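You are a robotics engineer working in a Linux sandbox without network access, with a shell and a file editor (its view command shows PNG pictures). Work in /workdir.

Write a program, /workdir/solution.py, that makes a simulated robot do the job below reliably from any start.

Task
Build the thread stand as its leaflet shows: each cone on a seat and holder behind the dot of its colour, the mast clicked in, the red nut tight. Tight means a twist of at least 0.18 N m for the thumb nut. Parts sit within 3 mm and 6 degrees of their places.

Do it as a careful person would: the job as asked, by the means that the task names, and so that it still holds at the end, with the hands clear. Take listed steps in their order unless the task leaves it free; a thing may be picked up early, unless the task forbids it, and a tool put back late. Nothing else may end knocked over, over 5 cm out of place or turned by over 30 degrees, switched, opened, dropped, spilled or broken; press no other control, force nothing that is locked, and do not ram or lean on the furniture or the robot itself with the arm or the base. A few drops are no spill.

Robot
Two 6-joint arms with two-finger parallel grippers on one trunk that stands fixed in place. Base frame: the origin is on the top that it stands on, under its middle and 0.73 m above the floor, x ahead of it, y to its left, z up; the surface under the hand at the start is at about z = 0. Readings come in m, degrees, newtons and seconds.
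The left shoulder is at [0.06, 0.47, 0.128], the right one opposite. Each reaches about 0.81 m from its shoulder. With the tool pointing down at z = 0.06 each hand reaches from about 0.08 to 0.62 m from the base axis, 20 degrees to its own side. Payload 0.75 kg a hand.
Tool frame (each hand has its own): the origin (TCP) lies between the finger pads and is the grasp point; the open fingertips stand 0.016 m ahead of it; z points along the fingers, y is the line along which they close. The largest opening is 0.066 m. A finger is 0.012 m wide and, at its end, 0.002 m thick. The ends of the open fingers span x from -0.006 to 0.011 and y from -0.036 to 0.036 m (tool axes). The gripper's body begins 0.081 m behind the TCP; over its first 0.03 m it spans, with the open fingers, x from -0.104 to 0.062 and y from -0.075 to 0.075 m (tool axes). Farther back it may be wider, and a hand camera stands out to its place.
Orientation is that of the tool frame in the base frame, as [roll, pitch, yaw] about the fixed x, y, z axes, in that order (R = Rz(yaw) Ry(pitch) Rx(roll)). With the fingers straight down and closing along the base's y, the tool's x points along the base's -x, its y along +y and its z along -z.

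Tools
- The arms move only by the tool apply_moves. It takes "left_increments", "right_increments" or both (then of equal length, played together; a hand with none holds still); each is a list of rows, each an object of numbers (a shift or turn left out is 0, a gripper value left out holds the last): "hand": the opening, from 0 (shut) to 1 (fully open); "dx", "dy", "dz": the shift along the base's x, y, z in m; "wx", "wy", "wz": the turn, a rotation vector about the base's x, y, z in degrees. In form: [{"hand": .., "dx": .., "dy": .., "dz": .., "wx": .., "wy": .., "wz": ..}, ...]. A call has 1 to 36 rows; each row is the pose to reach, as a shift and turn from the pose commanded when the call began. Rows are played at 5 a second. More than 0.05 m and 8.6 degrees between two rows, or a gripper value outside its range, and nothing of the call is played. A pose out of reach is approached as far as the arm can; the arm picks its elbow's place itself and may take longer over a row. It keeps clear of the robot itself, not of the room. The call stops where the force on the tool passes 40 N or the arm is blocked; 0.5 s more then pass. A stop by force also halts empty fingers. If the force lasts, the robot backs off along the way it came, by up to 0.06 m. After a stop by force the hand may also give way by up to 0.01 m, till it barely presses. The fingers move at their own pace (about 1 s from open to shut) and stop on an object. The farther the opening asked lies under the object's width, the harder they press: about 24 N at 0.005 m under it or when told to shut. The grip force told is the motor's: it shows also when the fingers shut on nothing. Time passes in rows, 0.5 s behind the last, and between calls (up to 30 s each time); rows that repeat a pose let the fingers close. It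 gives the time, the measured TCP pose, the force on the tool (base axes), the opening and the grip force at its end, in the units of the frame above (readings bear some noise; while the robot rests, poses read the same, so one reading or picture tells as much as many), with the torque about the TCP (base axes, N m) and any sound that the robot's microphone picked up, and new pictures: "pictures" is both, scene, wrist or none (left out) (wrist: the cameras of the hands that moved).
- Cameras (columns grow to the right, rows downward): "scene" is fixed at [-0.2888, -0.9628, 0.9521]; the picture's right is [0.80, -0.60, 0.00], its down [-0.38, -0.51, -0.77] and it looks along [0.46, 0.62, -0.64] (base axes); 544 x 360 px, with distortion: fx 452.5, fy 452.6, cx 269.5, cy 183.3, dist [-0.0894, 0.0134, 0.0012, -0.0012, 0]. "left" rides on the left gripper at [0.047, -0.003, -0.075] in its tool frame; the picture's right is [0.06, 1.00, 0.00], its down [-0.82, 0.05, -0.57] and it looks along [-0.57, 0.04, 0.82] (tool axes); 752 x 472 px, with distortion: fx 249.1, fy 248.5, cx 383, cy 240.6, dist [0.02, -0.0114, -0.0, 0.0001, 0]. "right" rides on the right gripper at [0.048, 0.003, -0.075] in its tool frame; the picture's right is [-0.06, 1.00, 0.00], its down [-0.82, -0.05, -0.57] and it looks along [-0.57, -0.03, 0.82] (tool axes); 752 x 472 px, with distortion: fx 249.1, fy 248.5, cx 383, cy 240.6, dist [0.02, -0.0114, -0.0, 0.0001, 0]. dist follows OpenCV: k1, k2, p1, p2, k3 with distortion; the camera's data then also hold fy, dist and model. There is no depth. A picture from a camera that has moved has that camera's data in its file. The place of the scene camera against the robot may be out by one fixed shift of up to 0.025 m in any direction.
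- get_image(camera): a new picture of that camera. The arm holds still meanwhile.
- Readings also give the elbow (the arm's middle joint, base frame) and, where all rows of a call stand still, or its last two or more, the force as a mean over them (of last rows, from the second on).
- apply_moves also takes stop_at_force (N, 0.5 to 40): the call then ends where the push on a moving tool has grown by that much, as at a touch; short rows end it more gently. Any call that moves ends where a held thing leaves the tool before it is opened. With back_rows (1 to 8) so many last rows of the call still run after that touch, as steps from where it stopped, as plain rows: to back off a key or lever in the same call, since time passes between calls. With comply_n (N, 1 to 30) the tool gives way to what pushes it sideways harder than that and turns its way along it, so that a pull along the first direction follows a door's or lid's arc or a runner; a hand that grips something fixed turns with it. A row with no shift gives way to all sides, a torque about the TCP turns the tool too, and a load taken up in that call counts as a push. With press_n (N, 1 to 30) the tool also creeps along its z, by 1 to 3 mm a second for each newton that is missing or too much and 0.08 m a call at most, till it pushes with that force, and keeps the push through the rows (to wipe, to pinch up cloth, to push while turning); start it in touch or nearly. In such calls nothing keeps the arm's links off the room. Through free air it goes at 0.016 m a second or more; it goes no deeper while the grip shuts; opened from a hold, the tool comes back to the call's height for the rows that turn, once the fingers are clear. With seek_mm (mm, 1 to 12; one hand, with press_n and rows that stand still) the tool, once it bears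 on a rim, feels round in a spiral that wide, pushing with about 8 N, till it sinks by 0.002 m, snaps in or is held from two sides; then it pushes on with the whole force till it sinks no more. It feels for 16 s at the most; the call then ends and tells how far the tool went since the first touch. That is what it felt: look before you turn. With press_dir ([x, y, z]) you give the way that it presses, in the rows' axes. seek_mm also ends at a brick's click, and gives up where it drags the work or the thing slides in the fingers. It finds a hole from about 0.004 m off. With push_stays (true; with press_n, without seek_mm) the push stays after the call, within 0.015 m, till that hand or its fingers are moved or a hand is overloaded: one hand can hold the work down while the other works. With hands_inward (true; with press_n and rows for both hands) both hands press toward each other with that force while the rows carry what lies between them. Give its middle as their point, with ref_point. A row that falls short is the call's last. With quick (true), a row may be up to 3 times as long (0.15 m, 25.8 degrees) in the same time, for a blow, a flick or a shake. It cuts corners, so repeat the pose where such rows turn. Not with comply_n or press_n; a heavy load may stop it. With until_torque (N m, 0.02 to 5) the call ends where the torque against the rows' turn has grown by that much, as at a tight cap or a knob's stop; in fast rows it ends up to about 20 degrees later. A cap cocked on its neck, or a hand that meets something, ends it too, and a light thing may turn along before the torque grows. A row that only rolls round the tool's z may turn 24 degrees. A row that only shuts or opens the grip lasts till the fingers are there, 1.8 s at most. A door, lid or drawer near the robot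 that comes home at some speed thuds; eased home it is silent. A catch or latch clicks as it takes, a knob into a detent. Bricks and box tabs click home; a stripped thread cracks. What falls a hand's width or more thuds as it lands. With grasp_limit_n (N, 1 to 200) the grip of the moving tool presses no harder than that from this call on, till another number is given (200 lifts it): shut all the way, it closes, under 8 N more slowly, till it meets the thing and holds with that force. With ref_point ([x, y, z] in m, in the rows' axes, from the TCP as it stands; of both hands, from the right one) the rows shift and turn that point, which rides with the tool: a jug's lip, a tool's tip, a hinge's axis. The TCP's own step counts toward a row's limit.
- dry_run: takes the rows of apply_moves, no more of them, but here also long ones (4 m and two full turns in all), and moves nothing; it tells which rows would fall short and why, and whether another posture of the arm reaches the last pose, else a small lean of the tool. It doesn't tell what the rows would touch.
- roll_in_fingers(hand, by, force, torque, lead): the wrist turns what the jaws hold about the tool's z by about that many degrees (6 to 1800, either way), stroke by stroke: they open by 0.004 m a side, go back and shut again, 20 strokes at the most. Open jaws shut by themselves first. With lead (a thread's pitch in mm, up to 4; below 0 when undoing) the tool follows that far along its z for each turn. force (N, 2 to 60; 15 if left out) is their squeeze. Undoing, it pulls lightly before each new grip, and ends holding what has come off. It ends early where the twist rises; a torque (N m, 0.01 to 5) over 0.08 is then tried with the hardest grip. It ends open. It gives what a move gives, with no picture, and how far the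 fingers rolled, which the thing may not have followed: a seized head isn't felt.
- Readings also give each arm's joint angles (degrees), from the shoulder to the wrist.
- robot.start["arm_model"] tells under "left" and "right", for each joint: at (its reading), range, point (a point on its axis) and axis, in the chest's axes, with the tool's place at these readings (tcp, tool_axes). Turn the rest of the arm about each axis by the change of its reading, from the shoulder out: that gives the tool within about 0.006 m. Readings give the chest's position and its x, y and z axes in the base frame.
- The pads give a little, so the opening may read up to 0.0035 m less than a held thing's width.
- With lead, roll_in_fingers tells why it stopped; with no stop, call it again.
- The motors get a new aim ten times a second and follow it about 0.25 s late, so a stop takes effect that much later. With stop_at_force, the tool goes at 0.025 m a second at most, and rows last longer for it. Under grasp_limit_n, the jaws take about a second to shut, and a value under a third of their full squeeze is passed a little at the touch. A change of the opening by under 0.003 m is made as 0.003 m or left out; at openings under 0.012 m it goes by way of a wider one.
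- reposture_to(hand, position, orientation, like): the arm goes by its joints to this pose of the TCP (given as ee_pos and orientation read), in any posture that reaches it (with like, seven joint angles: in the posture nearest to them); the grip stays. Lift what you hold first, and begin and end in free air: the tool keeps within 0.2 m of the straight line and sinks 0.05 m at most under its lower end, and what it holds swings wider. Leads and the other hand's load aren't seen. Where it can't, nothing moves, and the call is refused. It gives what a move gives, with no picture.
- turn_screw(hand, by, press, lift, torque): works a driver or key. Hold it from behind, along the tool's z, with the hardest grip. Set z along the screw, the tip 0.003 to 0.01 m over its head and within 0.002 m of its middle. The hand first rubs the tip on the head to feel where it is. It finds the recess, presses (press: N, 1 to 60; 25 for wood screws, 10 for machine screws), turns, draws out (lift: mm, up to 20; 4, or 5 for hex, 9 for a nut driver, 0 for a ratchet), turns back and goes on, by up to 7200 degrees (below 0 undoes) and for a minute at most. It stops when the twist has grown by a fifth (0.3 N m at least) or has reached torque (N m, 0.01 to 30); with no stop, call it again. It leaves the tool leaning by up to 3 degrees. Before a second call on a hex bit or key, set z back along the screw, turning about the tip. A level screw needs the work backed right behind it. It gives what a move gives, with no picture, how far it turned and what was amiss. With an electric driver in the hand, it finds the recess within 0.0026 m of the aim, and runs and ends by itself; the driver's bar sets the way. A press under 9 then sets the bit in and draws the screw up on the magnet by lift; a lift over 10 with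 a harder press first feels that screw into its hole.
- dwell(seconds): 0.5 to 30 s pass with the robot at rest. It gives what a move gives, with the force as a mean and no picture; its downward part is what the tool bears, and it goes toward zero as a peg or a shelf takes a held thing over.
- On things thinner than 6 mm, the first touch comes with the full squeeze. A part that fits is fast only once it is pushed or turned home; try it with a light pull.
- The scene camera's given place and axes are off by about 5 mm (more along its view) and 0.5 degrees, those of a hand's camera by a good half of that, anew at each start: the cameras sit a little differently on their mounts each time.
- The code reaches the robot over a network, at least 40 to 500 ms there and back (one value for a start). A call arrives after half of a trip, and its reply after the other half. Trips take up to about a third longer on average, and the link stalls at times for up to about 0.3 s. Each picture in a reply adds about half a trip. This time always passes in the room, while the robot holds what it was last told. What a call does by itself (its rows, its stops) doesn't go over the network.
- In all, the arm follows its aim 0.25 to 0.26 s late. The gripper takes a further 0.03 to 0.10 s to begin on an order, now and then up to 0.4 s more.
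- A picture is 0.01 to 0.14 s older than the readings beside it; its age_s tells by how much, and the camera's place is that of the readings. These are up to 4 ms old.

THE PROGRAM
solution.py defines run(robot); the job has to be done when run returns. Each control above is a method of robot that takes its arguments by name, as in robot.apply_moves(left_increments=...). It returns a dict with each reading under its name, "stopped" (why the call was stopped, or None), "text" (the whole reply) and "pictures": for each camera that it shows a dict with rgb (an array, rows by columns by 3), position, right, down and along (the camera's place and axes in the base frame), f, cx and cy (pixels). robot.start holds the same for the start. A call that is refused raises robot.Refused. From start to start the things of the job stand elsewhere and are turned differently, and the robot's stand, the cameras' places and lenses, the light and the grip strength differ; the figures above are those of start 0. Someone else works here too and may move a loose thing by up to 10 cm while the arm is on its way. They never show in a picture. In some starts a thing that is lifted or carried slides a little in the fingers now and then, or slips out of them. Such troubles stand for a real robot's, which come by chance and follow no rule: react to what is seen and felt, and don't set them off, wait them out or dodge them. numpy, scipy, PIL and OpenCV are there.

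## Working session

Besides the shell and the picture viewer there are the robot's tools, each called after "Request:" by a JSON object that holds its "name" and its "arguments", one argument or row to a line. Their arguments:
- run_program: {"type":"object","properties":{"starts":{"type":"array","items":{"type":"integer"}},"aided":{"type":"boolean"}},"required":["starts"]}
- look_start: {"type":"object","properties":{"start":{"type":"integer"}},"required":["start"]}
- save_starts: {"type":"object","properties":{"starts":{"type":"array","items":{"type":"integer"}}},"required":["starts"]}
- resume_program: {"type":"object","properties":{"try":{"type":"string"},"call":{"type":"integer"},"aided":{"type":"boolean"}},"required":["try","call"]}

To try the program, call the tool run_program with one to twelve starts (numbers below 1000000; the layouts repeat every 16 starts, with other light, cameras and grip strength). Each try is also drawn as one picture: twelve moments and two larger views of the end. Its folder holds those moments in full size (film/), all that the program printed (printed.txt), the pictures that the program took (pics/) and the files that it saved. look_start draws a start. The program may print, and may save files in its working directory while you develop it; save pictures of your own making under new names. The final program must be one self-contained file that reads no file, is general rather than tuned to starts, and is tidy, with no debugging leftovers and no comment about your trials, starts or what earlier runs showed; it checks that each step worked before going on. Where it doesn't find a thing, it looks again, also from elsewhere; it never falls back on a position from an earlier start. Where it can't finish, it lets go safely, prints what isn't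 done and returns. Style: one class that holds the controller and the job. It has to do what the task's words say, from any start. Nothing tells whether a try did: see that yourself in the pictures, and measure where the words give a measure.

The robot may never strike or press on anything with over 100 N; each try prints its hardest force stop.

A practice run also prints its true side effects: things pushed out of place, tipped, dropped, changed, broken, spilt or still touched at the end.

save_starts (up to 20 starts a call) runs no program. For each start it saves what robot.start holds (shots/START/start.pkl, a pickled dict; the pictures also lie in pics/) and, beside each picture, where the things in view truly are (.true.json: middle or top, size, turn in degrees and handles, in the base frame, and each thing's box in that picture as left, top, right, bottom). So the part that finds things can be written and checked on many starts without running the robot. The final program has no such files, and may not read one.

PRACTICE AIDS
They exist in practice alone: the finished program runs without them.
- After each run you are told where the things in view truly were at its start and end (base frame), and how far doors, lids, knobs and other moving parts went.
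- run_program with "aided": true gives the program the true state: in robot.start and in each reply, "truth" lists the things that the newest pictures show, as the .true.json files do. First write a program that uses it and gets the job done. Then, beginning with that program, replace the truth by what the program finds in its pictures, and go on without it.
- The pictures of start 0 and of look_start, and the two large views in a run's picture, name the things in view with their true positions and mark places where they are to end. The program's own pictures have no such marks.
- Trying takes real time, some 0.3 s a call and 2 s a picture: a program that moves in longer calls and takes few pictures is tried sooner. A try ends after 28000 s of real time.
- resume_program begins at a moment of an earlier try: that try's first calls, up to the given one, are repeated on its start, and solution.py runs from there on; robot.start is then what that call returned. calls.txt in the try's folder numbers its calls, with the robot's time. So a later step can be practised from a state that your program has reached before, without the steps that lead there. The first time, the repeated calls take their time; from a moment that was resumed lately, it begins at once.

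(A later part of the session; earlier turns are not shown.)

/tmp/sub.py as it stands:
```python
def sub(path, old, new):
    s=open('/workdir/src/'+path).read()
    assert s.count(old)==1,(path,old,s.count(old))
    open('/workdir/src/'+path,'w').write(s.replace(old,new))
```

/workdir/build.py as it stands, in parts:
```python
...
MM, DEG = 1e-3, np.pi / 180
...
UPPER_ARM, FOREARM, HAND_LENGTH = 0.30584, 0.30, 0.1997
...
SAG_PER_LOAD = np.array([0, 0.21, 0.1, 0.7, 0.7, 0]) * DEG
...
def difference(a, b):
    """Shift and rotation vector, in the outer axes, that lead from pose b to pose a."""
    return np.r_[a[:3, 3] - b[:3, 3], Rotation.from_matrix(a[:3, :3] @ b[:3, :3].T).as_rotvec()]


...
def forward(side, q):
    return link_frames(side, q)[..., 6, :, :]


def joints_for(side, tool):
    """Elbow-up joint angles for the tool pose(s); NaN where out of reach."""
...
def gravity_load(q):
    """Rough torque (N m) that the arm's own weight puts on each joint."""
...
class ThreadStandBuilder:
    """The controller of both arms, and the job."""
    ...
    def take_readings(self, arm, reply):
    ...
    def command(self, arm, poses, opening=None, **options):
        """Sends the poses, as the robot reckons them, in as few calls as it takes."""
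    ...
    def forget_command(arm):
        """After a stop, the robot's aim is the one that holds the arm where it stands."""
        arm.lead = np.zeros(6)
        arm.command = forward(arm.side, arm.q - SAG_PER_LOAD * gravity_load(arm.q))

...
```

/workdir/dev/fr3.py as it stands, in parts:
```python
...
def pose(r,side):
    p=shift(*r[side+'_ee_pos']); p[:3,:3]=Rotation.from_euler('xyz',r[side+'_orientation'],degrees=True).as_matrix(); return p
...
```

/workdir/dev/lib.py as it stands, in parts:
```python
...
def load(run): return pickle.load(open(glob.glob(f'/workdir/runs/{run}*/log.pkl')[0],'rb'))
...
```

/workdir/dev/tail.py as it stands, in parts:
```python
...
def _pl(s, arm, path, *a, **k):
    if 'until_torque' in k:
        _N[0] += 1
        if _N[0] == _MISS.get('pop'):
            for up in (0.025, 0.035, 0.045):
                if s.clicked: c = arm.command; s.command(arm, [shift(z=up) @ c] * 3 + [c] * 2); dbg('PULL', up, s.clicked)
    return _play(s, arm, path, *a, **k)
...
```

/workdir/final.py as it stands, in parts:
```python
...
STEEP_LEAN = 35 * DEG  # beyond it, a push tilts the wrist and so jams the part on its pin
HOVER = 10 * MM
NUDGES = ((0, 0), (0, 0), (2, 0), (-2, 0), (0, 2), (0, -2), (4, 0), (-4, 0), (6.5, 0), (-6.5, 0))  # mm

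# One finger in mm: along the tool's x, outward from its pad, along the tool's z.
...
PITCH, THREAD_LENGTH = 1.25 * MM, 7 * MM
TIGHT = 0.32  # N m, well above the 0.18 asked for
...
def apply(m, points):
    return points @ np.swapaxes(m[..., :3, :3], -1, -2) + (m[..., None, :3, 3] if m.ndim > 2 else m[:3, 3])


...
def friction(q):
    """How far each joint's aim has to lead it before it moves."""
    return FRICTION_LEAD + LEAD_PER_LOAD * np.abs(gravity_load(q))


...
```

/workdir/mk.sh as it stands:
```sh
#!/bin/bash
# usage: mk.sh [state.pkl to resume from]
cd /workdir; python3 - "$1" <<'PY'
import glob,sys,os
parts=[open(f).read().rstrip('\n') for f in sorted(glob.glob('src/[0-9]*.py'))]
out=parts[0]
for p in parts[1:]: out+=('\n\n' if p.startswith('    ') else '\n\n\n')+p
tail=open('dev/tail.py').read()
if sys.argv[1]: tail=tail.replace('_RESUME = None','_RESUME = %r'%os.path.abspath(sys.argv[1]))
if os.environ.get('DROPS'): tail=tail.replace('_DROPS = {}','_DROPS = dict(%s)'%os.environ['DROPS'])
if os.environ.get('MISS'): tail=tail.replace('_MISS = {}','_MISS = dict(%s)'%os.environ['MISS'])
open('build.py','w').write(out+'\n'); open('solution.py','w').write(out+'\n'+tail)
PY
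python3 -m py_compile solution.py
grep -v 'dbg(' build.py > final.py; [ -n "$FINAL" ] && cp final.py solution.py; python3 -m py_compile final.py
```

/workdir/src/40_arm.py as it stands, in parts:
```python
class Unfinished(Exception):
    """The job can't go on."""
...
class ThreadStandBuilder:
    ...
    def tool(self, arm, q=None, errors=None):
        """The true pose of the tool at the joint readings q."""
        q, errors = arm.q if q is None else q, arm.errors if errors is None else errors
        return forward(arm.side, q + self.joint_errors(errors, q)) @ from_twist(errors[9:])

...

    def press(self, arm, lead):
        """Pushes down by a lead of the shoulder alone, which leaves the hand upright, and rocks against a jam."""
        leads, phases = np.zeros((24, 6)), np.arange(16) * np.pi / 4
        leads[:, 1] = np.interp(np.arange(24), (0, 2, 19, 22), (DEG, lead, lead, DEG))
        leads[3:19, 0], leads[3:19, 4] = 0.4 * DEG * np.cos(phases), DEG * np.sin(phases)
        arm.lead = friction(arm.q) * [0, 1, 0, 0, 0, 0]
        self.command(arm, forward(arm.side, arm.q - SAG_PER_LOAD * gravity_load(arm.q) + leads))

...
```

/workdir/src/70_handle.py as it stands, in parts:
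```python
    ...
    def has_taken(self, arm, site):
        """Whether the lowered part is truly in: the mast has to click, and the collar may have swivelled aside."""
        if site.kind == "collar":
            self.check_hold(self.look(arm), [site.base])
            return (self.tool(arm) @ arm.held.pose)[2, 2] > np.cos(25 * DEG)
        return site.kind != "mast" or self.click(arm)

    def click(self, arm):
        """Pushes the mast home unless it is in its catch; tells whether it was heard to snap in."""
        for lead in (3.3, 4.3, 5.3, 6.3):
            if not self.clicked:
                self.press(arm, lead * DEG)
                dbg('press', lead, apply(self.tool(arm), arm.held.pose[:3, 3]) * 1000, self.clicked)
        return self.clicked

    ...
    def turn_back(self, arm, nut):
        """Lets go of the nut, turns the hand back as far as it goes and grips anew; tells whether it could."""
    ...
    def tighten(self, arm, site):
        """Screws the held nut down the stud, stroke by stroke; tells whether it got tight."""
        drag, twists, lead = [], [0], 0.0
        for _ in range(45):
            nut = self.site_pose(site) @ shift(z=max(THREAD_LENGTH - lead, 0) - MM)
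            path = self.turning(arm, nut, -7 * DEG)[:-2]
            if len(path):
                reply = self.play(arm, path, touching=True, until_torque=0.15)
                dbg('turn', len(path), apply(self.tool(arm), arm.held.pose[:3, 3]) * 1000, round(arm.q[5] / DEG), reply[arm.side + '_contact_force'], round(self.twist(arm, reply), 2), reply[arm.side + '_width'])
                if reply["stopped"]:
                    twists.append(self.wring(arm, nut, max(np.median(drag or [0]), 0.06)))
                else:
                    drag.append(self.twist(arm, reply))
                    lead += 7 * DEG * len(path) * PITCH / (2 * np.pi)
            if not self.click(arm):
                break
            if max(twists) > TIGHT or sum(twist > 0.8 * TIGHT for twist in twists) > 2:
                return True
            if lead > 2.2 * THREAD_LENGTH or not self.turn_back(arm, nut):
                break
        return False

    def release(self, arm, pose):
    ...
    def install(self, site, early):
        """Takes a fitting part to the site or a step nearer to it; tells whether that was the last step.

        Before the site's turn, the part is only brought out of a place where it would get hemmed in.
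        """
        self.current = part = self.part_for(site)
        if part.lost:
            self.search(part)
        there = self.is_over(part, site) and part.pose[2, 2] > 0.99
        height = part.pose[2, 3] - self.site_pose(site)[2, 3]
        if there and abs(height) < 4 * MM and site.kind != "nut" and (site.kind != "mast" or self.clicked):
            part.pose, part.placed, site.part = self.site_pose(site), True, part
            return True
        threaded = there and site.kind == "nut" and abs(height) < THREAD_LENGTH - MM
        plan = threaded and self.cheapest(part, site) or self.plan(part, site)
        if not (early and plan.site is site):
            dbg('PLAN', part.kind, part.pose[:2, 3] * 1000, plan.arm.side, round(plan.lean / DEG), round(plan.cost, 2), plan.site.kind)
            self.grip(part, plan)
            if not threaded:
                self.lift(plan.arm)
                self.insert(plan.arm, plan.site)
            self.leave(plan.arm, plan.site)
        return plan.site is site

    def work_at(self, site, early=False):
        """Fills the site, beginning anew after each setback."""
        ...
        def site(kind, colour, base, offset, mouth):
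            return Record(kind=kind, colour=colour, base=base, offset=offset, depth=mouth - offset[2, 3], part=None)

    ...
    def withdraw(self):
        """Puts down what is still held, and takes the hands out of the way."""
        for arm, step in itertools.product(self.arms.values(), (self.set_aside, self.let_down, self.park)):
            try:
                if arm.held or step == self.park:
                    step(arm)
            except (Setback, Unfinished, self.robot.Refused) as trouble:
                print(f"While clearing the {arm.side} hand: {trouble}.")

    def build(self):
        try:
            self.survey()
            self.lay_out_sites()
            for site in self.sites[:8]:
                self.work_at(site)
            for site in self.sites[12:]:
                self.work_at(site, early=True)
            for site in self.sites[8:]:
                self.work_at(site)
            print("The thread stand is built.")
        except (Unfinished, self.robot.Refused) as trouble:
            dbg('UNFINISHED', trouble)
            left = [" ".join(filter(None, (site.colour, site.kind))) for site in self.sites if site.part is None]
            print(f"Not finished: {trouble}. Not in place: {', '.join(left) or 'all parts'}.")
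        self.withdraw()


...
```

```bash
cd /workdir && cat runs/048_start220/solution.py | tail -60; ls runs/049_start223 | head -40; sed -n 340,348p runs/049_start223/calls.txt | cut -c1-200
```

```text
    return np.stack(frames, -3)


def forward(side, q):
    return link_frames(side, q)[..., 6, :, :]


def joints_for(side, tool):
    """Elbow-up joint angles for the tool pose(s); NaN where out of reach."""
    wrist = tool[..., :3, 3] - HAND_LENGTH * tool[..., :3, 2] - SHOULDER[side]
    cosine = ((wrist ** 2).sum(-1) - UPPER_ARM ** 2 - FOREARM ** 2) / (2 * UPPER_ARM * FOREARM)
    elbow = np.arccos(np.where(np.abs(cosine) < 1, cosine, np.nan))
    waist = np.arctan2(wrist[..., 1], wrist[..., 0])
    shoulder = (-np.arctan2(wrist[..., 2], np.hypot(wrist[..., 0], wrist[..., 1]))
                - np.arctan2(FOREARM * np.sin(elbow), UPPER_ARM + FOREARM * cosine))
    w = turn(1, -shoulder - elbow) @ turn(2, -waist) @ tool @ turn(1, -np.pi / 2)
    return np.stack([waist, shoulder, elbow, np.arctan2(w[..., 1, 0], -w[..., 2, 0]),
                     np.arccos(np.clip(w[..., 0, 0], -1, 1)), np.arctan2(w[..., 0, 1], w[..., 0, 2])], -1)


def gravity_load(q):
    """Rough torque (N m) that the arm's own weight puts on each joint."""
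    frames = link_frames("left", q)
    load = np.zeros(q.shape)
    for link, place, weight in LINK_WEIGHTS:
        point = frames[..., link, :3, :] @ np.r_[place, 1]
        for j in range(1, min(link, 4) + 1):
            lever, axis = point - frames[..., j, :3, 3], frames[..., j, :3, JOINT_AXES[j]]
            load[..., j] += weight * (axis[..., 1] * lever[..., 0] - axis[..., 0] * lever[..., 1])
    return load


def friction(q):
    """How far each joint's aim has to lead it before it moves."""
    return FRICTION_LEAD + LEAD_PER_LOAD * np.abs(gravity_load(q))


def run(robot):
    Z = [0]
    def show(tag, r):
        Z[0] = r['right_ee_pos'][2]
        print(tag, r["time_s"], r["right_ee_pos"], r["right_orientation"], r["right_contact_force"], r.get("heard"), (r["stopped"] or "")[:50]); return r.get("heard")
    r = robot.start
    pose = shift(*r["right_ee_pos"]); pose[:3, :3] = Rotation.from_euler("xyz", r["right_orientation"], degrees=True).as_matrix()
    q = joints_for("right", pose); q = q - SAG_PER_LOAD * gravity_load(q)
    def send(tag, qs):
        rows = [dict(zip(("dx", "dy", "dz", "wx", "wy", "wz"), (difference(forward("right", q + np.array(d) * DEG), forward("right", q)) / [1, 1, 1, DEG, DEG, DEG]).tolist())) for d in qs]
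        return show(tag, robot.apply_moves(right_increments=rows))
    def rock(angle, size):
        a = np.arange(24) * np.pi / 4
        return send("rock %.1f %.1f" % (angle, size), [[0, angle / 2, 0, 0, 0, 0]] + [[0.5 * size * np.cos(x), angle, 0, 0, 1.3 * size * np.sin(x), 0] for x in a] + [[0, angle / 2, 0, 0, 0, 0], [0] * 6, [0] * 6])
    def pull(angle):
        return send("pull %.1f" % angle, [[0, -k * angle, 0, 0, 0, 0] for k in (.5, 1, 1, .5, 0, 0)])
    show("start", r)
    for size in (1, 0.5, 1.5, 1, 0.5, 1.5):
        for angle in (3, 4.5, 6):
            if rock(angle, size): break
        else: continue
        for angle in (1.5, 2, 2.5, 3, 3.5, 4, 5):
            if pull(angle): break
calls.txt
dbg.txt
film
film.png
log.pkl
looks.pkl
pics
printed.txt
solution.py
state_114.pkl
state_133.pkl
state_149.pkl
state_168.pkl
state_185.pkl
state_202.pkl
state_219.pkl
state_237.pkl
state_254.pkl
state_274.pkl
state_28.pkl
state_293.pkl
state_315.pkl
state_356.pkl
state_47.pkl
state_62.pkl
state_81.pkl
state_97.pkl
340 763.0 s apply_moves
341 765.4 s apply_moves
342 767.1 s apply_moves
343 769.1 s apply_moves
344 780.8 s apply_moves
345 783.2 s apply_moves
346 789.0 s apply_moves
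347 794.8 s apply_moves
348 800.6 s apply_moves
```

```bash
cd /workdir && cp -r src dev/src_049 && python3 - <<'EOF'
exec(open('/tmp/sub.py').read())
sub('10_geo.py','''    """Elbow-up joint angles for the tool pose(s); NaN where out of reach."""''','''    """Elbow-up joint angles for the tool pose(s); the elbow is straight for those out of reach."""''')
sub('10_geo.py','''    cosine = ((wrist ** 2).sum(-1) - UPPER_ARM ** 2 - FOREARM ** 2) / (2 * UPPER_ARM * FOREARM)
    elbow = np.arccos(np.where(np.abs(cosine) < 1, cosine, np.nan))
''','''    cosine = np.clip(((wrist ** 2).sum(-1) - UPPER_ARM ** 2 - FOREARM ** 2) / (2 * UPPER_ARM * FOREARM), -1, 1)
    elbow = np.arccos(cosine)
''')
EOF
./mk.sh && cp build.py solution.py && cat >> solution.py <<'EOF'


import pickle
def dbg(*a): pass
def run(robot):
    b = ThreadStandBuilder.__new__(ThreadStandBuilder)
    b.__dict__.update(pickle.load(open('/workdir/runs/049_start223/state_315.pkl', 'rb'))); b.robot = robot
    arm = b.arms['right']; b.take_readings(arm, robot.start); b.forget_command(arm); b.clicked = False
    start = forward('right', arm.q)
    def show(tag, r):
        print(tag, r["time_s"], np.round(difference(forward('right', arm.q), start) / [MM, MM, MM, DEG, DEG, DEG], 1), r["right_contact_force"], r.get("heard"), (r["stopped"] or "")[:50])
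    aim = start.copy(); phases = np.arange(8) * np.pi / 4
    for lead in (3.3, 3.3, 3.3, 4.3, 4.3, 4.3, 5.3, 5.3):
        q = joints_for('right', aim); leads = np.zeros((11, 6)); leads[:, 1] = lead * DEG
        leads[1:9, 0], leads[1:9, 4] = 0.4 * DEG * np.cos(phases), DEG * np.sin(phases)
        show('press %.1f %s' % (lead, np.round((aim - start)[:2, 3] * 1000, 1)), b.command(arm, forward('right', q - SAG_PER_LOAD * gravity_load(q) + leads)))
        if b.clicked: break
        aim[:2, 3] -= 1.5 * (forward('right', arm.q) - start)[:2, 3]
EOF
```

```text
(no output)
```

Request:
{"name": "resume_program", "arguments": {
  "try": "049_start223",
  "call": 345
}}

```text
start 223: the program ran to its end; ended at 809 s after 8 calls; force stops 0; side effects: ts nut is still touched; picture: runs/050_start223/film.png
truly, at the start (base frame, m): cone seat middle [0.328, 0.052, 0.006], turned -95.0 degrees; cone holder middle [0.172, 0.09, 0.021], turned -59.0 degrees; overlock thread cone middle [0.351, -0.541, 0.054], turned -105.0 degrees; cone seat middle [0.34, 0.135, 0.006], turned -87.0 degrees; cone holder middle [0.312, -0.108, 0.021], turned -104.0 degrees; overlock thread cone middle [0.582, -0.504, 0.054], turned -80.0 degrees; cone seat middle [0.497, 0.052, 0.006], turned -73.0 degrees; cone holder middle [0.22, -0.02, 0.021], turned -87.0 degrees; overlock thread cone middle [0.329, -0.429, 0.054], turned -100.0 degrees; cone seat middle [0.472, 0.132, 0.006], turned -89.0 degrees; cone holder middle [0.214, -0.106, 0.021], turned -89.0 degrees; overlock thread cone middle [0.436, -0.448, 0.054], turned -73.0 degrees; thread guide bar middle [0.125, -0.131, 0.006], turned 100.0 degrees; brass collar middle [0.209, -0.439, 0.005], turned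 -26.0 degrees; square mast middle [0.237, -0.34, 0.111], turned -112.0 degrees; thumb nut middle [0.295, -0.212, 0.008], turned -95.0 degrees
truly, at the end (base frame, m): cone seat middle [0.41, -0.314, 0.018], turned -123.0 degrees; overlock thread cone middle [0.41, -0.047, 0.077], turned -44.0 degrees; cone seat middle [0.41, -0.046, 0.018], turned -71.0 degrees; cone holder middle [0.41, -0.314, 0.044], turned -103.0 degrees; overlock thread cone middle [0.409, -0.127, 0.077], turned 115.0 degrees; cone seat middle [0.41, -0.232, 0.018], turned 3.0 degrees; cone holder middle [0.41, -0.128, 0.044], turned -88.0 degrees; overlock thread cone middle [0.409, -0.233, 0.077], turned -84.0 degrees; cone seat middle [0.411, -0.128, 0.018], turned -44.0 degrees; cone holder middle [0.41, -0.232, 0.044], turned -105.0 degrees; overlock thread cone middle [0.41, -0.314, 0.077], turned -58.0 degrees; thread guide bar middle [0.41, -0.18, 0.183], turned 90.0 degrees; brass collar middle [0.41, -0.18, 0.194], turned 50.0 degrees; square mast middle [0.41, -0.18, 0.113], turned -180.0 degrees; thumb nut middle [0.41, -0.18, 0.212], turned -144.0 degrees; thread stand leaflet middle [0.61, -0.24, 0.133], turned -93.0 degrees
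press 3.3 [0. 0.] 786.5 [ 2.   3.2 -1.6  0.4 -0.5 -0.4] [-1.0, 0.0, 15.1] None 
press 3.3 [-3.  -4.8] 789.6 [-0.2 -0.4 -2.1  0.4 -0.4 -0.4] [1.4, 1.4, 13.9] None 
press 3.3 [-2.7 -4.2] 792.8 [ 0.1 -0.9 -2.6  0.4 -0.4 -0.7] [-1.0, -0.9, 14.2] None 
press 4.3 [-2.8 -2.8] 795.9 [ 1.   1.  -3.2  0.4 -0.6 -0.6] [6.2, 4.8, 26.7] None 
press 4.3 [-4.3 -4.3] 799.1 [-0.3 -0.3 -3.7  0.2 -0.4 -0.6] [0.0, -0.9, 17.9] None 
press 4.3 [-3.9 -3.9] 802.3 [ 0.2 -0.9 -4.5  0.1 -0.2 -0.7] [-5.5, -4.4, 13.9] None 
press 5.3 [-4.2 -2.5] 805.4 [ 0.2  1.  -5.4  0.2 -0.2 -0.7] [-6.7, -5.6, 20.0] None 
press 5.3 [-4.5 -4. ] 808.6 [ 0.2  0.7 -6.9  0.1 -0.  -0.6] [8.2, 7.6, 29.9] None
```

```bash
cd /workdir && python3 - <<'EOF'
s=open('solution.py').read()
s=s.replace('''    def show(tag, r):
''','''    def truth():
        t = robot.get_image(camera='scene')['truth']
        t = t['things'] if isinstance(t, dict) and 'things' in t else t
        print('   ', [{k: v for k, v in x.items() if k not in ('box', 'size', 'handles')} for x in t if 'mast' in str(x.get('name')) or 'nut' in str(x.get('name'))] if isinstance(t, list) else str(t)[:600])
    truth()
    def show(tag, r):
        truth()
''')
open('solution.py','w').write(s)
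EOF
```

```text
(no output)
```

Request:
{"name": "resume_program", "arguments": {
  "try": "049_start223",
  "call": 345,
  "aided": true
}}

```text
start 223: the program ran to its end; ended at 788 s after 3 calls; force stops 0; side effects: ts nut is still touched; picture: runs/051_start223/film.png
truly, at the start (base frame, m): cone seat middle [0.328, 0.052, 0.006], turned -95.0 degrees; cone holder middle [0.172, 0.09, 0.021], turned -59.0 degrees; overlock thread cone middle [0.351, -0.541, 0.054], turned -105.0 degrees; cone seat middle [0.34, 0.135, 0.006], turned -87.0 degrees; cone holder middle [0.312, -0.108, 0.021], turned -104.0 degrees; overlock thread cone middle [0.582, -0.504, 0.054], turned -80.0 degrees; cone seat middle [0.497, 0.052, 0.006], turned -73.0 degrees; cone holder middle [0.22, -0.02, 0.021], turned -87.0 degrees; overlock thread cone middle [0.329, -0.429, 0.054], turned -100.0 degrees; cone seat middle [0.472, 0.132, 0.006], turned -89.0 degrees; cone holder middle [0.214, -0.106, 0.021], turned -89.0 degrees; overlock thread cone middle [0.436, -0.448, 0.054], turned -73.0 degrees; thread guide bar middle [0.125, -0.131, 0.006], turned 100.0 degrees; brass collar middle [0.209, -0.439, 0.005], turned -26.0 degrees; square mast middle [0.237, -0.34, 0.111], turned -112.0 degrees; thumb nut middle [0.295, -0.212, 0.008], turned -95.0 degrees
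truly, at the end (base frame, m): cone seat middle [0.41, -0.314, 0.018], turned -123.0 degrees; overlock thread cone middle [0.41, -0.047, 0.077], turned -44.0 degrees; cone seat middle [0.41, -0.046, 0.018], turned -71.0 degrees; overlock thread cone middle [0.409, -0.127, 0.077], turned 115.0 degrees; cone seat middle [0.41, -0.232, 0.018], turned 3.0 degrees; cone holder middle [0.41, -0.128, 0.044], turned -88.0 degrees; overlock thread cone middle [0.409, -0.233, 0.077], turned -84.0 degrees; cone seat middle [0.411, -0.128, 0.018], turned -44.0 degrees; overlock thread cone middle [0.41, -0.314, 0.077], turned -58.0 degrees; thread guide bar middle [0.41, -0.18, 0.183], turned 88.0 degrees; brass collar middle [0.41, -0.18, 0.194], turned 48.0 degrees; square mast middle [0.41, -0.18, 0.113], turned 178.0 degrees; thumb nut middle [0.41, -0.18, 0.212], turned -145.0 degrees; thread stand leaflet middle [0.61, -0.24, 0.133], turned -93.0 degrees; palm knob middle [0.26, 0.405, 0.013], turned -90.0 degrees; press ram middle [0.405, 0.349, 0.054], turned -90.0 degrees
    [{'name': 'square mast', 'centre': [0.41, -0.18, 0.114], 'yaw': 178.0, 'tilt': 0, 'foot_top_z': [0.013, 0.214]}, {'name': 'thumb nut', 'centre': [0.409, -0.18, 0.213], 'yaw': -144.0, 'tilt': 0, 'foot_top_z': [0.205, 0.221]}]
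    [{'name': 'square mast', 'centre': [0.41, -0.18, 0.113], 'yaw': 178.0, 'tilt': 0, 'foot_top_z': [0.012, 0.213]}, {'name': 'thumb nut', 'centre': [0.41, -0.18, 0.212], 'yaw': -145.0, 'tilt': 0, 'foot_top_z': [0.204, 0.22]}]
press 3.3 [0. 0.] 787.0 [ 0.8  0.8 -1.2  0.1 -0.  -0.6] [-3.6, -2.9, 16.5] snap
```

```bash
cd /workdir && python3 - <<'EOF'
exec(open('/tmp/sub.py').read())
sub('00_head.py','''HOVER = 10 * MM
''','''HOVER = 10 * MM
PUSHES = np.array([3.3, 4.3, 5.3, 6.3]) * DEG  # leads of the shoulder that push with about 15 to 35 N
''')
sub('40_arm.py','''    def press(self, arm, lead):
        """Pushes down by a lead of the shoulder alone, which leaves the hand upright, and rocks against a jam."""''',
'''    def press(self, arm, q, lead):
        """Pushes down from q by a lead of the shoulder alone, which leaves the hand upright, and rocks against a jam."""''')
sub('40_arm.py','''        arm.lead = friction(arm.q) * [0, 1, 0, 0, 0, 0]
        self.command(arm, forward(arm.side, arm.q - SAG_PER_LOAD * gravity_load(arm.q) + leads))''',
'''        arm.lead = friction(q) * [0, 1, 0, 0, 0, 0]
        self.command(arm, forward(arm.side, q - SAG_PER_LOAD * gravity_load(q) + leads))''')
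sub('40_arm.py','which leaves the hand upright, and rocks against a jam."""','which keeps the hand upright, and rocks to free a jam."""')
sub('70_handle.py','''        return site.kind != "mast" or self.click(arm)

    def click(self, arm):
        """Pushes the mast home unless it is in its catch; tells whether it was heard to snap in."""
        for lead in (3.3, 4.3, 5.3, 6.3):
            if not self.clicked:
                self.press(arm, lead * DEG)
                dbg('press', lead, apply(self.tool(arm), arm.held.pose[:3, 3]) * 1000, self.clicked)
''','''        return site.kind != "mast" or self.click(arm, PUSHES)

    def click(self, arm, leads):
        """Pushes the mast home unless it is in its catch; tells whether it was heard to snap in."""
        start = arm.q
        for lead in leads:
            if not self.clicked:
                self.press(arm, start, lead)
                dbg('press', round(lead / DEG, 1), apply(self.tool(arm), arm.held.pose[:3, 3]) * 1000, self.clicked)
''')
sub('70_handle.py','''            if not self.click(arm):
                break
            if max(twists) > TIGHT or sum(twist > 0.8 * TIGHT for twist in twists) > 2:
                return True
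            if lead > 2.2 * THREAD_LENGTH or not self.turn_back(arm, nut):
                break
        return False
''','''            tight = max(twists) > TIGHT or sum(twist > 0.8 * TIGHT for twist in twists) > 2
            if tight and (self.click(arm, PUSHES[:3]) or len(twists) > 4):
                break
            if lead > 2.2 * THREAD_LENGTH or not self.turn_back(arm, nut):
                break
        return tight
''')
sub('70_handle.py','''        threaded = there and site.kind == "nut" and abs(height) < THREAD_LENGTH - MM
''','''        threaded = there and site.kind == "nut" and (abs(height) < THREAD_LENGTH - MM or not self.clicked)
''')
sub('70_handle.py','''                self.work_at(site)
            print("The thread stand is built.")
        except (Unfinished, self.robot.Refused) as trouble:
            dbg('UNFINISHED', trouble)
            left = [" ".join(filter(None, (site.colour, site.kind))) for site in self.sites if site.part is None]
            print(f"Not finished: {trouble}. Not in place: {', '.join(left) or 'all parts'}.")
''','''                self.work_at(site)
            if not self.clicked:
                self.sites[12].part = None
                raise Unfinished("the mast has come out of its catch")
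            print("The thread stand is built.")
        except (Unfinished, ValueError, self.robot.Refused) as trouble:
            dbg('UNFINISHED', trouble)
            left = [" ".join(filter(None, (site.colour, site.kind))) for site in self.sites if site.part is None]
            print(f"Not finished: {trouble}. Not in place: {', '.join(left) or 'all parts'}.")
''')
sub('70_handle.py','''            except (Setback, Unfinished, self.robot.Refused) as trouble:''','''            except (Setback, Unfinished, ValueError, self.robot.Refused) as trouble:''')
s=open('dev/tail.py').read()
s=s.replace("for up in (0.025, 0.035, 0.045):","for up in (0.02, 0.025, 0.03):")
open('dev/tail.py','w').write(s)
EOF
MISS=pop=3 ./mk.sh runs/049_start223/state_315.pkl; awk 'length>120' final.py
```

```text
(no output)
```

Request:
{"name": "resume_program", "arguments": {
  "try": "049_start223",
  "call": 315
}}

```text
start 223: the program ran to its end; ended at 928 s after 66 calls; force stops 0; side effects: none; picture: runs/052_start223/film.png
truly, at the start (base frame, m): cone seat middle [0.328, 0.052, 0.006], turned -95.0 degrees; cone holder middle [0.172, 0.09, 0.021], turned -59.0 degrees; overlock thread cone middle [0.351, -0.541, 0.054], turned -105.0 degrees; cone seat middle [0.34, 0.135, 0.006], turned -87.0 degrees; cone holder middle [0.312, -0.108, 0.021], turned -104.0 degrees; overlock thread cone middle [0.582, -0.504, 0.054], turned -80.0 degrees; cone seat middle [0.497, 0.052, 0.006], turned -73.0 degrees; cone holder middle [0.22, -0.02, 0.021], turned -87.0 degrees; overlock thread cone middle [0.329, -0.429, 0.054], turned -100.0 degrees; cone seat middle [0.472, 0.132, 0.006], turned -89.0 degrees; cone holder middle [0.214, -0.106, 0.021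], turned -89.0 degrees; overlock thread cone middle [0.436, -0.448, 0.054], turned -73.0 degrees; thread guide bar middle [0.125, -0.131, 0.006], turned 100.0 degrees; brass collar middle [0.209, -0.439, 0.005], turned -26.0 degrees; square mast middle [0.237, -0.34, 0.111], turned -112.0 degrees; thumb nut middle [0.295, -0.212, 0.008], turned -95.0 degrees
truly, at the end (base frame, m): cone seat middle [0.41, -0.314, 0.018], turned -123.0 degrees; overlock thread cone middle [0.41, -0.047, 0.077], turned -44.0 degrees; cone seat middle [0.41, -0.046, 0.018], turned -71.0 degrees; cone holder middle [0.41, -0.314, 0.044], turned -103.0 degrees; overlock thread cone middle [0.409, -0.127, 0.077], turned 115.0 degrees; cone seat middle [0.41, -0.232, 0.018], turned 3.0 degrees; cone holder middle [0.41, -0.128, 0.044], turned -88.0 degrees; overlock thread cone middle [0.409, -0.233, 0.077], turned -84.0 degrees; cone seat middle [0.411, -0.128, 0.018], turned -44.0 degrees; cone holder middle [0.41, -0.232, 0.044], turned -105.0 degrees; overlock thread cone middle [0.41, -0.314, 0.077], turned -58.0 degrees; thread guide bar middle [0.41, -0.18, 0.183], turned 88.0 degrees; brass collar middle [0.41, -0.18, 0.194], turned 47.0 degrees; square mast middle [0.41, -0.18, 0.113], turned 178.0 degrees; thumb nut middle [0.41, -0.18, 0.207], turned -139.0 degrees; palm knob middle [0.26, 0.405, 0.013], turned -90.0 degrees
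The thread stand is built.
real 310 cpu 3
```

```bash
cd /workdir && tail -28 runs/052_start223/dbg.txt | cut -c1-150; ./mk.sh
```

```text
[2 693s] locate nut 0.9 [-0.47  0.2   0.96  0.11  0.09 -0.  ]
[4 696s] locate nut 0.86 [ 0.18 -0.03  0.19  0.11 -0.09 -0.04]
[6 699s] at grasp [-0.8  -0.26 -0.05 -0.15  0.06 -0.11]
[7 701s] width 30.0
[9 704s] in hand 1.0 33 [-0.35  0.46  0.39  0.06 -0.19 -0.01]
[11 712s] mast 0.82 93 [-0.29  0.41 -0.86  0.11  0.09 -0.02]
[13 715s] in hand 0.94 33 [-0.04 -0.04  0.22  0.   -0.01  0.  ]
[13 715s] align [-0.04  0.62 -0.6  -0.1  -0.23 -0.  ]
[14 717s] mouth [ 0.32  0.16  0.23 -0.   -0.07  0.13]
[15 719s] lowered [-0.07 -0.24  1.45 -0.07 -0.15  0.15] 0
[16 724s] turn 23 [ 416.43 -177.87  206.45] 147 [17.2, 14.9, 7.9] 0.1 0.03
[22 753s] turn 43 [ 416.19 -179.27  204.3 ] 140 [11.1, 8.9, 2.9] 0.07 0.0305
[27 769s] HEARD pop
[27 769s] PULL 0.02 False
[29 783s] turn 43 [ 415.46 -179.92  206.64] 139 [14.5, 11.1, 8.0] 0.06 0.03
[35 810s] turn 43 [ 415.93 -179.71  202.82] 139 [14.6, 11.5, 7.9] 0.03 0.03
[41 836s] turn 43 [ 415.82 -179.71  201.43] 139 [14.9, 12.1, 8.7] 0.07 0.03
[47 862s] turn 43 [ 415.47 -179.27  199.8 ] 139 [9.8, 6.4, 3.3] 0.07 0.03
[53 887s] turn 43 [ 415.38 -178.8   198.21] 139 [16.0, 11.4, 8.2] 0.08 0.03
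[58 909s] STOP apply_moves stopped in row 35 (right hand): the torque grew by the amount asked; the commanded pose is now the measured one
[58 909s] turn 43 [ 416.44 -178.17  197.98] 74 [5.2, 3.7, 5.4] -0.02 0.03
[59 910s] tight 0.04 76
[60 912s] tight 0.47 77
[61 913s] tight 0.5 80
[62 919s] HEARD snap
[62 919s] press 3.3 [ 415.85 -177.62  196.48] True
[62 919s] TIGHT True
[65 924s] placed 0.92 [-0.09  0.89  1.34 -0.01  0.    0.01]
```

Request:
{"name": "run_program", "arguments": {
  "starts": [240,241,242,243,244,245,246,247]
}}

```text
start 240: the program ran to its end; ended at 842 s after 407 calls; force stops 0; side effects: none; picture: runs/053_start240/film.png
truly, at the start (base frame, m): cone seat middle [0.259, 0.037, 0.006], turned -109.0 degrees; cone holder middle [0.243, 0.148, 0.021], turned -91.0 degrees; overlock thread cone middle [0.319, -0.448, 0.054], turned -89.0 degrees; cone seat middle [0.32, 0.205, 0.006], turned -65.0 degrees; cone holder middle [0.091, 0.028, 0.021], turned -121.0 degrees; overlock thread cone middle [0.445, -0.495, 0.054], turned 131.0 degrees; cone seat middle [0.321, 0.12, 0.006], turned -88.0 degrees; cone holder middle [0.234, -0.128, 0.021], turned -77.0 degrees; overlock thread cone middle [0.298, -0.365, 0.054], turned -76.0 degrees; cone seat middle [0.451, 0.229, 0.006], turned -130.0 degrees; cone holder middle [0.166, -0.04, 0.021], turned -100.0 degrees; overlock thread cone middle [0.414, -0.408, 0.054], turned -101.0 degrees; thread guide bar middle [0.428, -0.148, 0.006], turned 84.0 degrees; brass collar middle [0.151, -0.152, 0.005], turned 99.0 degrees; square mast middle [0.113, -0.301, 0.111], turned -122.0 degrees; thumb nut middle [0.255, -0.219, 0.008], turned -46.0 degrees
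truly, at the end (base frame, m): cone seat middle [0.36, -0.264, 0.018], turned -108.0 degrees; cone holder middle [0.36, 0.004, 0.044], turned -90.0 degrees; overlock thread cone middle [0.361, 0.004, 0.077], turned -58.0 degrees; cone seat middle [0.361, -0.078, 0.018], turned -34.0 degrees; overlock thread cone middle [0.36, -0.077, 0.077], turned -168.0 degrees; cone seat middle [0.36, -0.182, 0.018], turned -103.0 degrees; cone holder middle [0.36, -0.264, 0.044], turned -106.0 degrees; overlock thread cone middle [0.36, -0.181, 0.077], turned -62.0 degrees; cone seat middle [0.36, 0.005, 0.018], turned -129.0 degrees; cone holder middle [0.36, -0.182, 0.044], turned -100.0 degrees; overlock thread cone middle [0.359, -0.264, 0.077], turned -68.0 degrees; thread guide bar middle [0.36, -0.13, 0.183], turned -90.0 degrees; brass collar middle [0.36, -0.131, 0.194], turned 24.0 degrees; square mast middle [0.36, -0.13, 0.113], turned -91.0 degrees; thumb nut middle [0.36, -0.13, 0.207], turned -71.0 degrees; press ram middle [0.355, 0.399, 0.054], turned -90.0 degrees
The thread stand is built.
real 871 cpu 38

start 241: the program ran to its end; ended at 899 s after 460 calls; force stops 0; side effects: none; picture: runs/053_start241/film.png
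truly, at the start (base frame, m): cone seat middle [0.295, 0.189, 0.006], turned -89.0 degrees; cone holder middle [0.144, 0.136, 0.021], turned -91.0 degrees; overlock thread cone middle [0.27, -0.42, 0.054], turned -107.0 degrees; cone seat middle [0.346, 0.277, 0.006], turned -93.0 degrees; cone holder middle [0.145, 0.071, 0.021], turned -91.0 degrees; overlock thread cone middle [0.399, -0.398, 0.054], turned -89.0 degrees; cone seat middle [0.426, 0.155, 0.006], turned -90.0 degrees; cone holder middle [0.254, 0.064, 0.021], turned -87.0 degrees; overlock thread cone middle [0.262, -0.284, 0.054], turned -76.0 degrees; cone seat middle [0.563, 0.199, 0.006], turned -127.0 degrees; cone holder middle [0.226, -0.052, 0.021], turned -102.0 degrees; overlock thread cone middle [0.344, -0.311, 0.054], turned -100.0 degrees; thread guide bar middle [0.322, -0.06, 0.006], turned -90.0 degrees; brass collar middle [0.116, -0.019, 0.005], turned -26.0 degrees; square mast middle [0.135, -0.192, 0.111], turned -109.0 degrees; thumb nut middle [0.258, -0.208, 0.008], turned -50.0 degrees
truly, at the end (base frame, m): cone seat middle [0.41, -0.132, 0.018], turned -90.0 degrees; cone holder middle [0.41, 0.055, 0.044], turned -61.0 degrees; overlock thread cone middle [0.409, 0.055, 0.077], turned -108.0 degrees; cone seat middle [0.41, 0.054, 0.018], turned -79.0 degrees; overlock thread cone middle [0.41, -0.029, 0.077], turned -59.0 degrees; cone seat middle [0.41, -0.215, 0.018], turned -135.0 degrees; overlock thread cone middle [0.411, -0.131, 0.077], turned -76.0 degrees; cone seat middle [0.41, -0.028, 0.018], turned -173.0 degrees; cone holder middle [0.41, -0.214, 0.044], turned -130.0 degrees; overlock thread cone middle [0.41, -0.215, 0.077], turned -84.0 degrees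; thread guide bar middle [0.41, -0.08, 0.183], turned -90.0 degrees; brass collar middle [0.41, -0.079, 0.194], turned -42.0 degrees; square mast middle [0.41, -0.08, 0.113], turned -90.0 degrees; thumb nut middle [0.41, -0.08, 0.207], turned -115.0 degrees; press ram middle [0.405, 0.449, 0.054], turned -90.0 degrees; pivot pin middle [0.405, 0.399, 0.03], turned -90.0 degrees
The thread stand is built.
real 929 cpu 39

start 242: the program ran to its end; ended at 871 s after 421 calls; force stops 0; side effects: none; picture: runs/053_start242/film.png
truly, at the start (base frame, m): cone seat middle [0.337, 0.098, 0.006], turned -85.0 degrees; cone holder middle [0.289, 0.21, 0.021], turned 75.0 degrees; overlock thread cone middle [0.316, -0.489, 0.054], turned -67.0 degrees; cone seat middle [0.361, 0.208, 0.006], turned -108.0 degrees; cone holder middle [0.14, 0.007, 0.021], turned -59.0 degrees; overlock thread cone middle [0.401, -0.483, 0.054], turned -88.0 degrees; cone seat middle [0.425, 0.092, 0.006], turned -95.0 degrees; cone holder middle [0.201, 0.024, 0.021], turned -94.0 degrees; overlock thread cone middle [0.306, -0.371, 0.054], turned -112.0 degrees; cone seat middle [0.578, 0.19, 0.006], turned -110.0 degrees; cone holder middle [0.217, -0.065, 0.021], turned -122.0 degrees; overlock thread cone middle [0.438, -0.394, 0.054], turned -100.0 degrees; thread guide bar middle [0.306, -0.103, 0.006], turned -90.0 degrees; brass collar middle [0.481, -0.069, 0.005], turned -151.0 degrees; square mast middle [0.149, -0.215, 0.111], turned -101.0 degrees; thumb nut middle [0.252, -0.149, 0.008], turned -84.0 degrees
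truly, at the end (base frame, m): cone seat middle [0.41, -0.181, 0.018], turned -99.0 degrees; cone holder middle [0.41, 0.004, 0.044], turned 61.0 degrees; overlock thread cone middle [0.409, 0.003, 0.077], turned -8.0 degrees; cone seat middle [0.41, 0.003, 0.018], turned -136.0 degrees; overlock thread cone middle [0.409, -0.079, 0.077], turned -43.0 degrees; cone seat middle [0.41, -0.264, 0.018], turned -138.0 degrees; overlock thread cone middle [0.41, -0.18, 0.077], turned -104.0 degrees; cone seat middle [0.41, -0.078, 0.018], turned -171.0 degrees; cone holder middle [0.411, -0.264, 0.044], turned -167.0 degrees; overlock thread cone middle [0.412, -0.263, 0.077], turned -84.0 degrees; thread guide bar middle [0.41, -0.13, 0.183], turned -90.0 degrees; brass collar middle [0.41, -0.13, 0.194], turned 126.0 degrees; square mast middle [0.41, -0.13, 0.113], turned 180.0 degrees; thumb nut middle [0.41, -0.13, 0.207], turned -89.0 degrees; press ram middle [0.405, 0.399, 0.054], turned -90.0 degrees; palm knob middle [0.26, 0.455, 0.013], turned -90.0 degrees
The thread stand is built.
real 906 cpu 39

start 243: the program ran to its end; ended at 862 s after 368 calls; force stops 0; side effects: none; picture: runs/053_start243/film.png
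truly, at the start (base frame, m): cone seat middle [0.329, -0.142, 0.006], turned -97.0 degrees; cone holder middle [0.265, -0.068, 0.021], turned -107.0 degrees; overlock thread cone middle [0.276, -0.716, 0.054], turned -92.0 degrees; cone seat middle [0.345, -0.026, 0.006], turned -80.0 degrees; cone holder middle [0.202, -0.179, 0.021], turned -84.0 degrees; overlock thread cone middle [0.546, -0.609, 0.054], turned -123.0 degrees; cone seat middle [0.425, -0.146, 0.006], turned -117.0 degrees; cone holder middle [0.292, -0.359, 0.021], turned -92.0 degrees; overlock thread cone middle [0.282, -0.576, 0.054], turned -88.0 degrees; cone seat middle [0.442, -0.058, 0.006], turned -92.0 degrees; cone holder middle [0.232, -0.25, 0.021], turned -179.0 degrees; overlock thread cone middle [0.416, -0.666, 0.054], turned -119.0 degrees; thread guide bar middle [0.104, -0.218, 0.006], turned -72.0 degrees; brass collar middle [0.286, -0.46, 0.005], turned -136.0 degrees; square mast middle [0.188, -0.591, 0.111], turned -69.0 degrees; thumb nut middle [0.237, -0.409, 0.008], turned -87.0 degrees
truly, at the end (base frame, m): cone seat middle [0.41, -0.432, 0.018], turned -56.0 degrees; overlock thread cone middle [0.41, -0.245, 0.077], turned -17.0 degrees; cone seat middle [0.41, -0.246, 0.018], turned -64.0 degrees; overlock thread cone middle [0.41, -0.328, 0.077], turned -78.0 degrees; cone seat middle [0.41, -0.514, 0.018], turned 138.0 degrees; overlock thread cone middle [0.41, -0.433, 0.077], turned -59.0 degrees; cone seat middle [0.41, -0.328, 0.018], turned -65.0 degrees; overlock thread cone middle [0.412, -0.514, 0.077], turned -73.0 degrees; thread guide bar middle [0.41, -0.38, 0.183], turned -90.0 degrees; brass collar middle [0.41, -0.38, 0.194], turned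 -105.0 degrees; square mast middle [0.41, -0.38, 0.113], turned 0.0 degrees; thumb nut middle [0.41, -0.38, 0.207], turned -122.0 degrees; return spring middle [0.26, 0.275, 0.013], turned -90.0 degrees; palm knob middle [0.26, 0.205, 0.013], turned -90.0 degrees; mast block middle [0.187, -0.591, 0.02], turned -68.0 degrees; press lever middle [0.325, 0.16, 0.015], turned -90.0 degrees
Starting the step anew: the seat is not where it was.
The thread stand is built.
real 863 cpu 29

start 244: the program ran to its end; ended at 853 s after 407 calls; force stops 0; side effects: none; picture: runs/053_start244/film.png
truly, at the start (base frame, m): cone seat middle [0.322, 0.152, 0.006], turned -74.0 degrees; cone holder middle [0.105, 0.052, 0.021], turned -62.0 degrees; overlock thread cone middle [0.353, -0.45, 0.054], turned -61.0 degrees; cone seat middle [0.33, 0.25, 0.006], turned -71.0 degrees; cone holder middle [0.165, 0.107, 0.021], turned -101.0 degrees; overlock thread cone middle [0.466, -0.463, 0.054], turned -66.0 degrees; cone seat middle [0.412, 0.154, 0.006], turned -89.0 degrees; cone holder middle [0.189, 0.047, 0.021], turned -99.0 degrees; overlock thread cone middle [0.249, -0.339, 0.054], turned -56.0 degrees; cone seat middle [0.58, 0.214, 0.006], turned -116.0 degrees; cone holder middle [0.287, -0.039, 0.021], turned -121.0 degrees; overlock thread cone middle [0.42, -0.351, 0.054], turned -109.0 degrees; thread guide bar middle [0.164, -0.103, 0.006], turned -3.0 degrees; brass collar middle [0.161, -0.034, 0.005], turned -34.0 degrees; square mast middle [0.16, -0.218, 0.111], turned -96.0 degrees; thumb nut middle [0.296, -0.221, 0.008], turned -96.0 degrees
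truly, at the end (base frame, m): cone seat middle [0.41, -0.214, 0.018], turned -137.0 degrees; cone holder middle [0.41, -0.028, 0.044], turned -41.0 degrees; overlock thread cone middle [0.411, 0.055, 0.077], turned -31.0 degrees; cone seat middle [0.41, 0.054, 0.018], turned -104.0 degrees; overlock thread cone middle [0.409, -0.028, 0.077], turned -24.0 degrees; cone seat middle [0.409, -0.132, 0.018], turned -16.0 degrees; overlock thread cone middle [0.408, -0.133, 0.077], turned -42.0 degrees; cone seat middle [0.41, -0.028, 0.018], turned -163.0 degrees; cone holder middle [0.41, -0.214, 0.044], turned -152.0 degrees; overlock thread cone middle [0.411, -0.213, 0.077], turned -95.0 degrees; thread guide bar middle [0.41, -0.08, 0.183], turned 90.0 degrees; square mast middle [0.41, -0.08, 0.113], turned -90.0 degrees; thumb nut middle [0.41, -0.08, 0.207], turned -160.0 degrees; press ram middle [0.405, 0.449, 0.054], turned -90.0 degrees; pivot pin middle [0.405, 0.399, 0.03], turned -90.0 degrees; palm knob middle [0.26, 0.505, 0.013], turned -90.0 degrees
Starting the step anew: the seat slipped out of the fingers.
The thread stand is built.
real 885 cpu 40

start 245: the program ran to its end; ended at 813 s after 392 calls; force stops 0; side effects: none; picture: runs/053_start245/film.png
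truly, at the start (base frame, m): cone seat middle [0.306, 0.051, 0.006], turned -105.0 degrees; cone holder middle [0.116, 0.01, 0.021], turned -76.0 degrees; overlock thread cone middle [0.292, -0.531, 0.054], turned -95.0 degrees; cone seat middle [0.386, 0.162, 0.006], turned -109.0 degrees; cone holder middle [0.219, 0.037, 0.021], turned -120.0 degrees; overlock thread cone middle [0.525, -0.508, 0.054], turned 167.0 degrees; cone seat middle [0.387, 0.063, 0.006], turned -96.0 degrees; cone holder middle [0.192, -0.055, 0.021], turned -116.0 degrees; overlock thread cone middle [0.295, -0.383, 0.054], turned -113.0 degrees; cone seat middle [0.49, 0.121, 0.006], turned -116.0 degrees; cone holder middle [0.23, -0.126, 0.021], turned -75.0 degrees; overlock thread cone middle [0.38, -0.457, 0.054], turned -88.0 degrees; thread guide bar middle [0.306, -0.149, 0.006], turned -92.0 degrees; brass collar middle [0.068, -0.109, 0.005], turned -135.0 degrees; square mast middle [0.154, -0.343, 0.111], turned -109.0 degrees; thumb nut middle [0.193, -0.254, 0.008], turned -77.0 degrees
truly, at the end (base frame, m): cone seat middle [0.411, -0.314, 0.018], turned -93.0 degrees; cone holder middle [0.41, -0.128, 0.044], turned -45.0 degrees; overlock thread cone middle [0.411, -0.045, 0.077], turned -19.0 degrees; cone seat middle [0.41, -0.045, 0.018], turned -138.0 degrees; cone holder middle [0.41, -0.045, 0.044], turned -135.0 degrees; overlock thread cone middle [0.411, -0.127, 0.077], turned -148.0 degrees; cone seat middle [0.411, -0.232, 0.018], turned -21.0 degrees; cone holder middle [0.41, -0.231, 0.044], turned -131.0 degrees; overlock thread cone middle [0.411, -0.231, 0.077], turned -98.0 degrees; cone seat middle [0.411, -0.127, 0.018], turned -145.0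 degrees; cone holder middle [0.41, -0.314, 0.044], turned -103.0 degrees; overlock thread cone middle [0.41, -0.315, 0.077], turned -58.0 degrees; thread guide bar middle [0.41, -0.18, 0.183], turned -91.0 degrees; brass collar middle [0.409, -0.18, 0.194], turned -126.0 degrees; square mast middle [0.41, -0.18, 0.113], turned -180.0 degrees; thumb nut middle [0.41, -0.18, 0.207], turned -127.0 degrees
The thread stand is built.
real 855 cpu 33

start 246: the program ran to its end; ended at 839 s after 425 calls; force stops 0; side effects: none; picture: runs/053_start246/film.png
truly, at the start (base frame, m): cone seat middle [0.31, 0.196, 0.006], turned -86.0 degrees; cone holder middle [0.183, 0.211, 0.021], turned -57.0 degrees; overlock thread cone middle [0.354, -0.448, 0.054], turned -112.0 degrees; cone seat middle [0.365, 0.281, 0.006], turned -107.0 degrees; cone holder middle [0.155, 0.085, 0.021], turned -64.0 degrees; overlock thread cone middle [0.493, -0.458, 0.054], turned -59.0 degrees; cone seat middle [0.387, 0.152, 0.006], turned -84.0 degrees; cone holder middle [0.238, 0.062, 0.021], turned -96.0 degrees; overlock thread cone middle [0.299, -0.355, 0.054], turned -104.0 degrees; cone seat middle [0.584, 0.235, 0.006], turned -103.0 degrees; cone holder middle [0.185, -0.036, 0.021], turned -101.0 degrees; overlock thread cone middle [0.422, -0.336, 0.054], turned -123.0 degrees; thread guide bar middle [0.298, -0.041, 0.006], turned -87.0 degrees; brass collar middle [0.109, -0.069, 0.005], turned -43.0 degrees; square mast middle [0.158, -0.256, 0.111], turned -72.0 degrees; thumb nut middle [0.264, -0.265, 0.008], turned -92.0 degrees
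truly, at the end (base frame, m): cone seat middle [0.411, -0.132, 0.018], turned -128.0 degrees; cone holder middle [0.41, 0.054, 0.044], turned -41.0 degrees; overlock thread cone middle [0.411, 0.054, 0.077], turned -98.0 degrees; cone seat middle [0.41, 0.055, 0.018], turned -122.0 degrees; overlock thread cone middle [0.41, -0.029, 0.077], turned 1.0 degrees; cone seat middle [0.41, -0.214, 0.018], turned -172.0 degrees; overlock thread cone middle [0.411, -0.131, 0.077], turned -70.0 degrees; cone seat middle [0.41, -0.028, 0.018], turned -147.0 degrees; cone holder middle [0.41, -0.215, 0.044], turned -146.0 degrees; overlock thread cone middle [0.41, -0.215, 0.077], turned -107.0 degrees; thread guide bar middle [0.41, -0.08, 0.183], turned -90.0 degrees; brass collar middle [0.41, -0.08, 0.194], turned -43.0 degrees; square mast middle [0.41, -0.08, 0.113], turned -90.0 degrees; thumb nut middle [0.41, -0.08, 0.207], turned -116.0 degrees; press ram middle [0.405, 0.449, 0.054], turned -90.0 degrees; pivot pin middle [0.405, 0.399, 0.03], turned -90.0 degrees
The thread stand is built.
real 846 cpu 32

start 247: the program ran to its end; ended at 815 s after 427 calls; force stops 0; side effects: none; picture: runs/053_start247/film.png
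truly, at the start (base frame, m): cone seat middle [0.315, 0.05, 0.006], turned -89.0 degrees; cone holder middle [0.138, -0.018, 0.021], turned -89.0 degrees; overlock thread cone middle [0.396, -0.537, 0.054], turned -80.0 degrees; cone seat middle [0.37, 0.159, 0.006], turned -53.0 degrees; cone holder middle [0.202, 0.04, 0.021], turned -89.0 degrees; overlock thread cone middle [0.541, -0.533, 0.054], turned -116.0 degrees; cone seat middle [0.466, 0.035, 0.006], turned -102.0 degrees; cone holder middle [0.226, -0.017, 0.021], turned -124.0 degrees; overlock thread cone middle [0.34, -0.393, 0.054], turned -102.0 degrees; cone seat middle [0.56, 0.123, 0.006], turned -80.0 degrees; cone holder middle [0.182, -0.128, 0.021], turned -111.0 degrees; overlock thread cone middle [0.445, -0.42, 0.054], turned -74.0 degrees; thread guide bar middle [0.303, -0.144, 0.006], turned -92.0 degrees; brass collar middle [0.482, -0.356, 0.005], turned -71.0 degrees; square mast middle [0.256, -0.408, 0.111], turned -77.0 degrees; thumb nut middle [0.225, -0.185, 0.008], turned -13.0 degrees
truly, at the end (base frame, m): cone seat middle [0.41, -0.232, 0.018], turned -74.0 degrees; cone holder middle [0.41, -0.232, 0.044], turned -119.0 degrees; overlock thread cone middle [0.41, -0.044, 0.077], turned -21.0 degrees; cone seat middle [0.41, -0.046, 0.018], turned -69.0 degrees; cone holder middle [0.41, -0.045, 0.044], turned -118.0 degrees; overlock thread cone middle [0.409, -0.129, 0.077], turned -71.0 degrees; cone seat middle [0.41, -0.314, 0.018], turned -177.0 degrees; cone holder middle [0.41, -0.129, 0.044], turned -123.0 degrees; overlock thread cone middle [0.411, -0.232, 0.077], turned -84.0 degrees; cone seat middle [0.41, -0.127, 0.018], turned -81.0 degrees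; cone holder middle [0.41, -0.314, 0.044], turned -157.0 degrees; overlock thread cone middle [0.409, -0.314, 0.077], turned -59.0 degrees; thread guide bar middle [0.41, -0.18, 0.183], turned -90.0 degrees; brass collar middle [0.41, -0.18, 0.194], turned -72.0 degrees; square mast middle [0.41, -0.18, 0.113], turned -90.0 degrees; thumb nut middle [0.41, -0.18, 0.207], turned -50.0 degrees
The thread stand is built.
real 867 cpu 47
```

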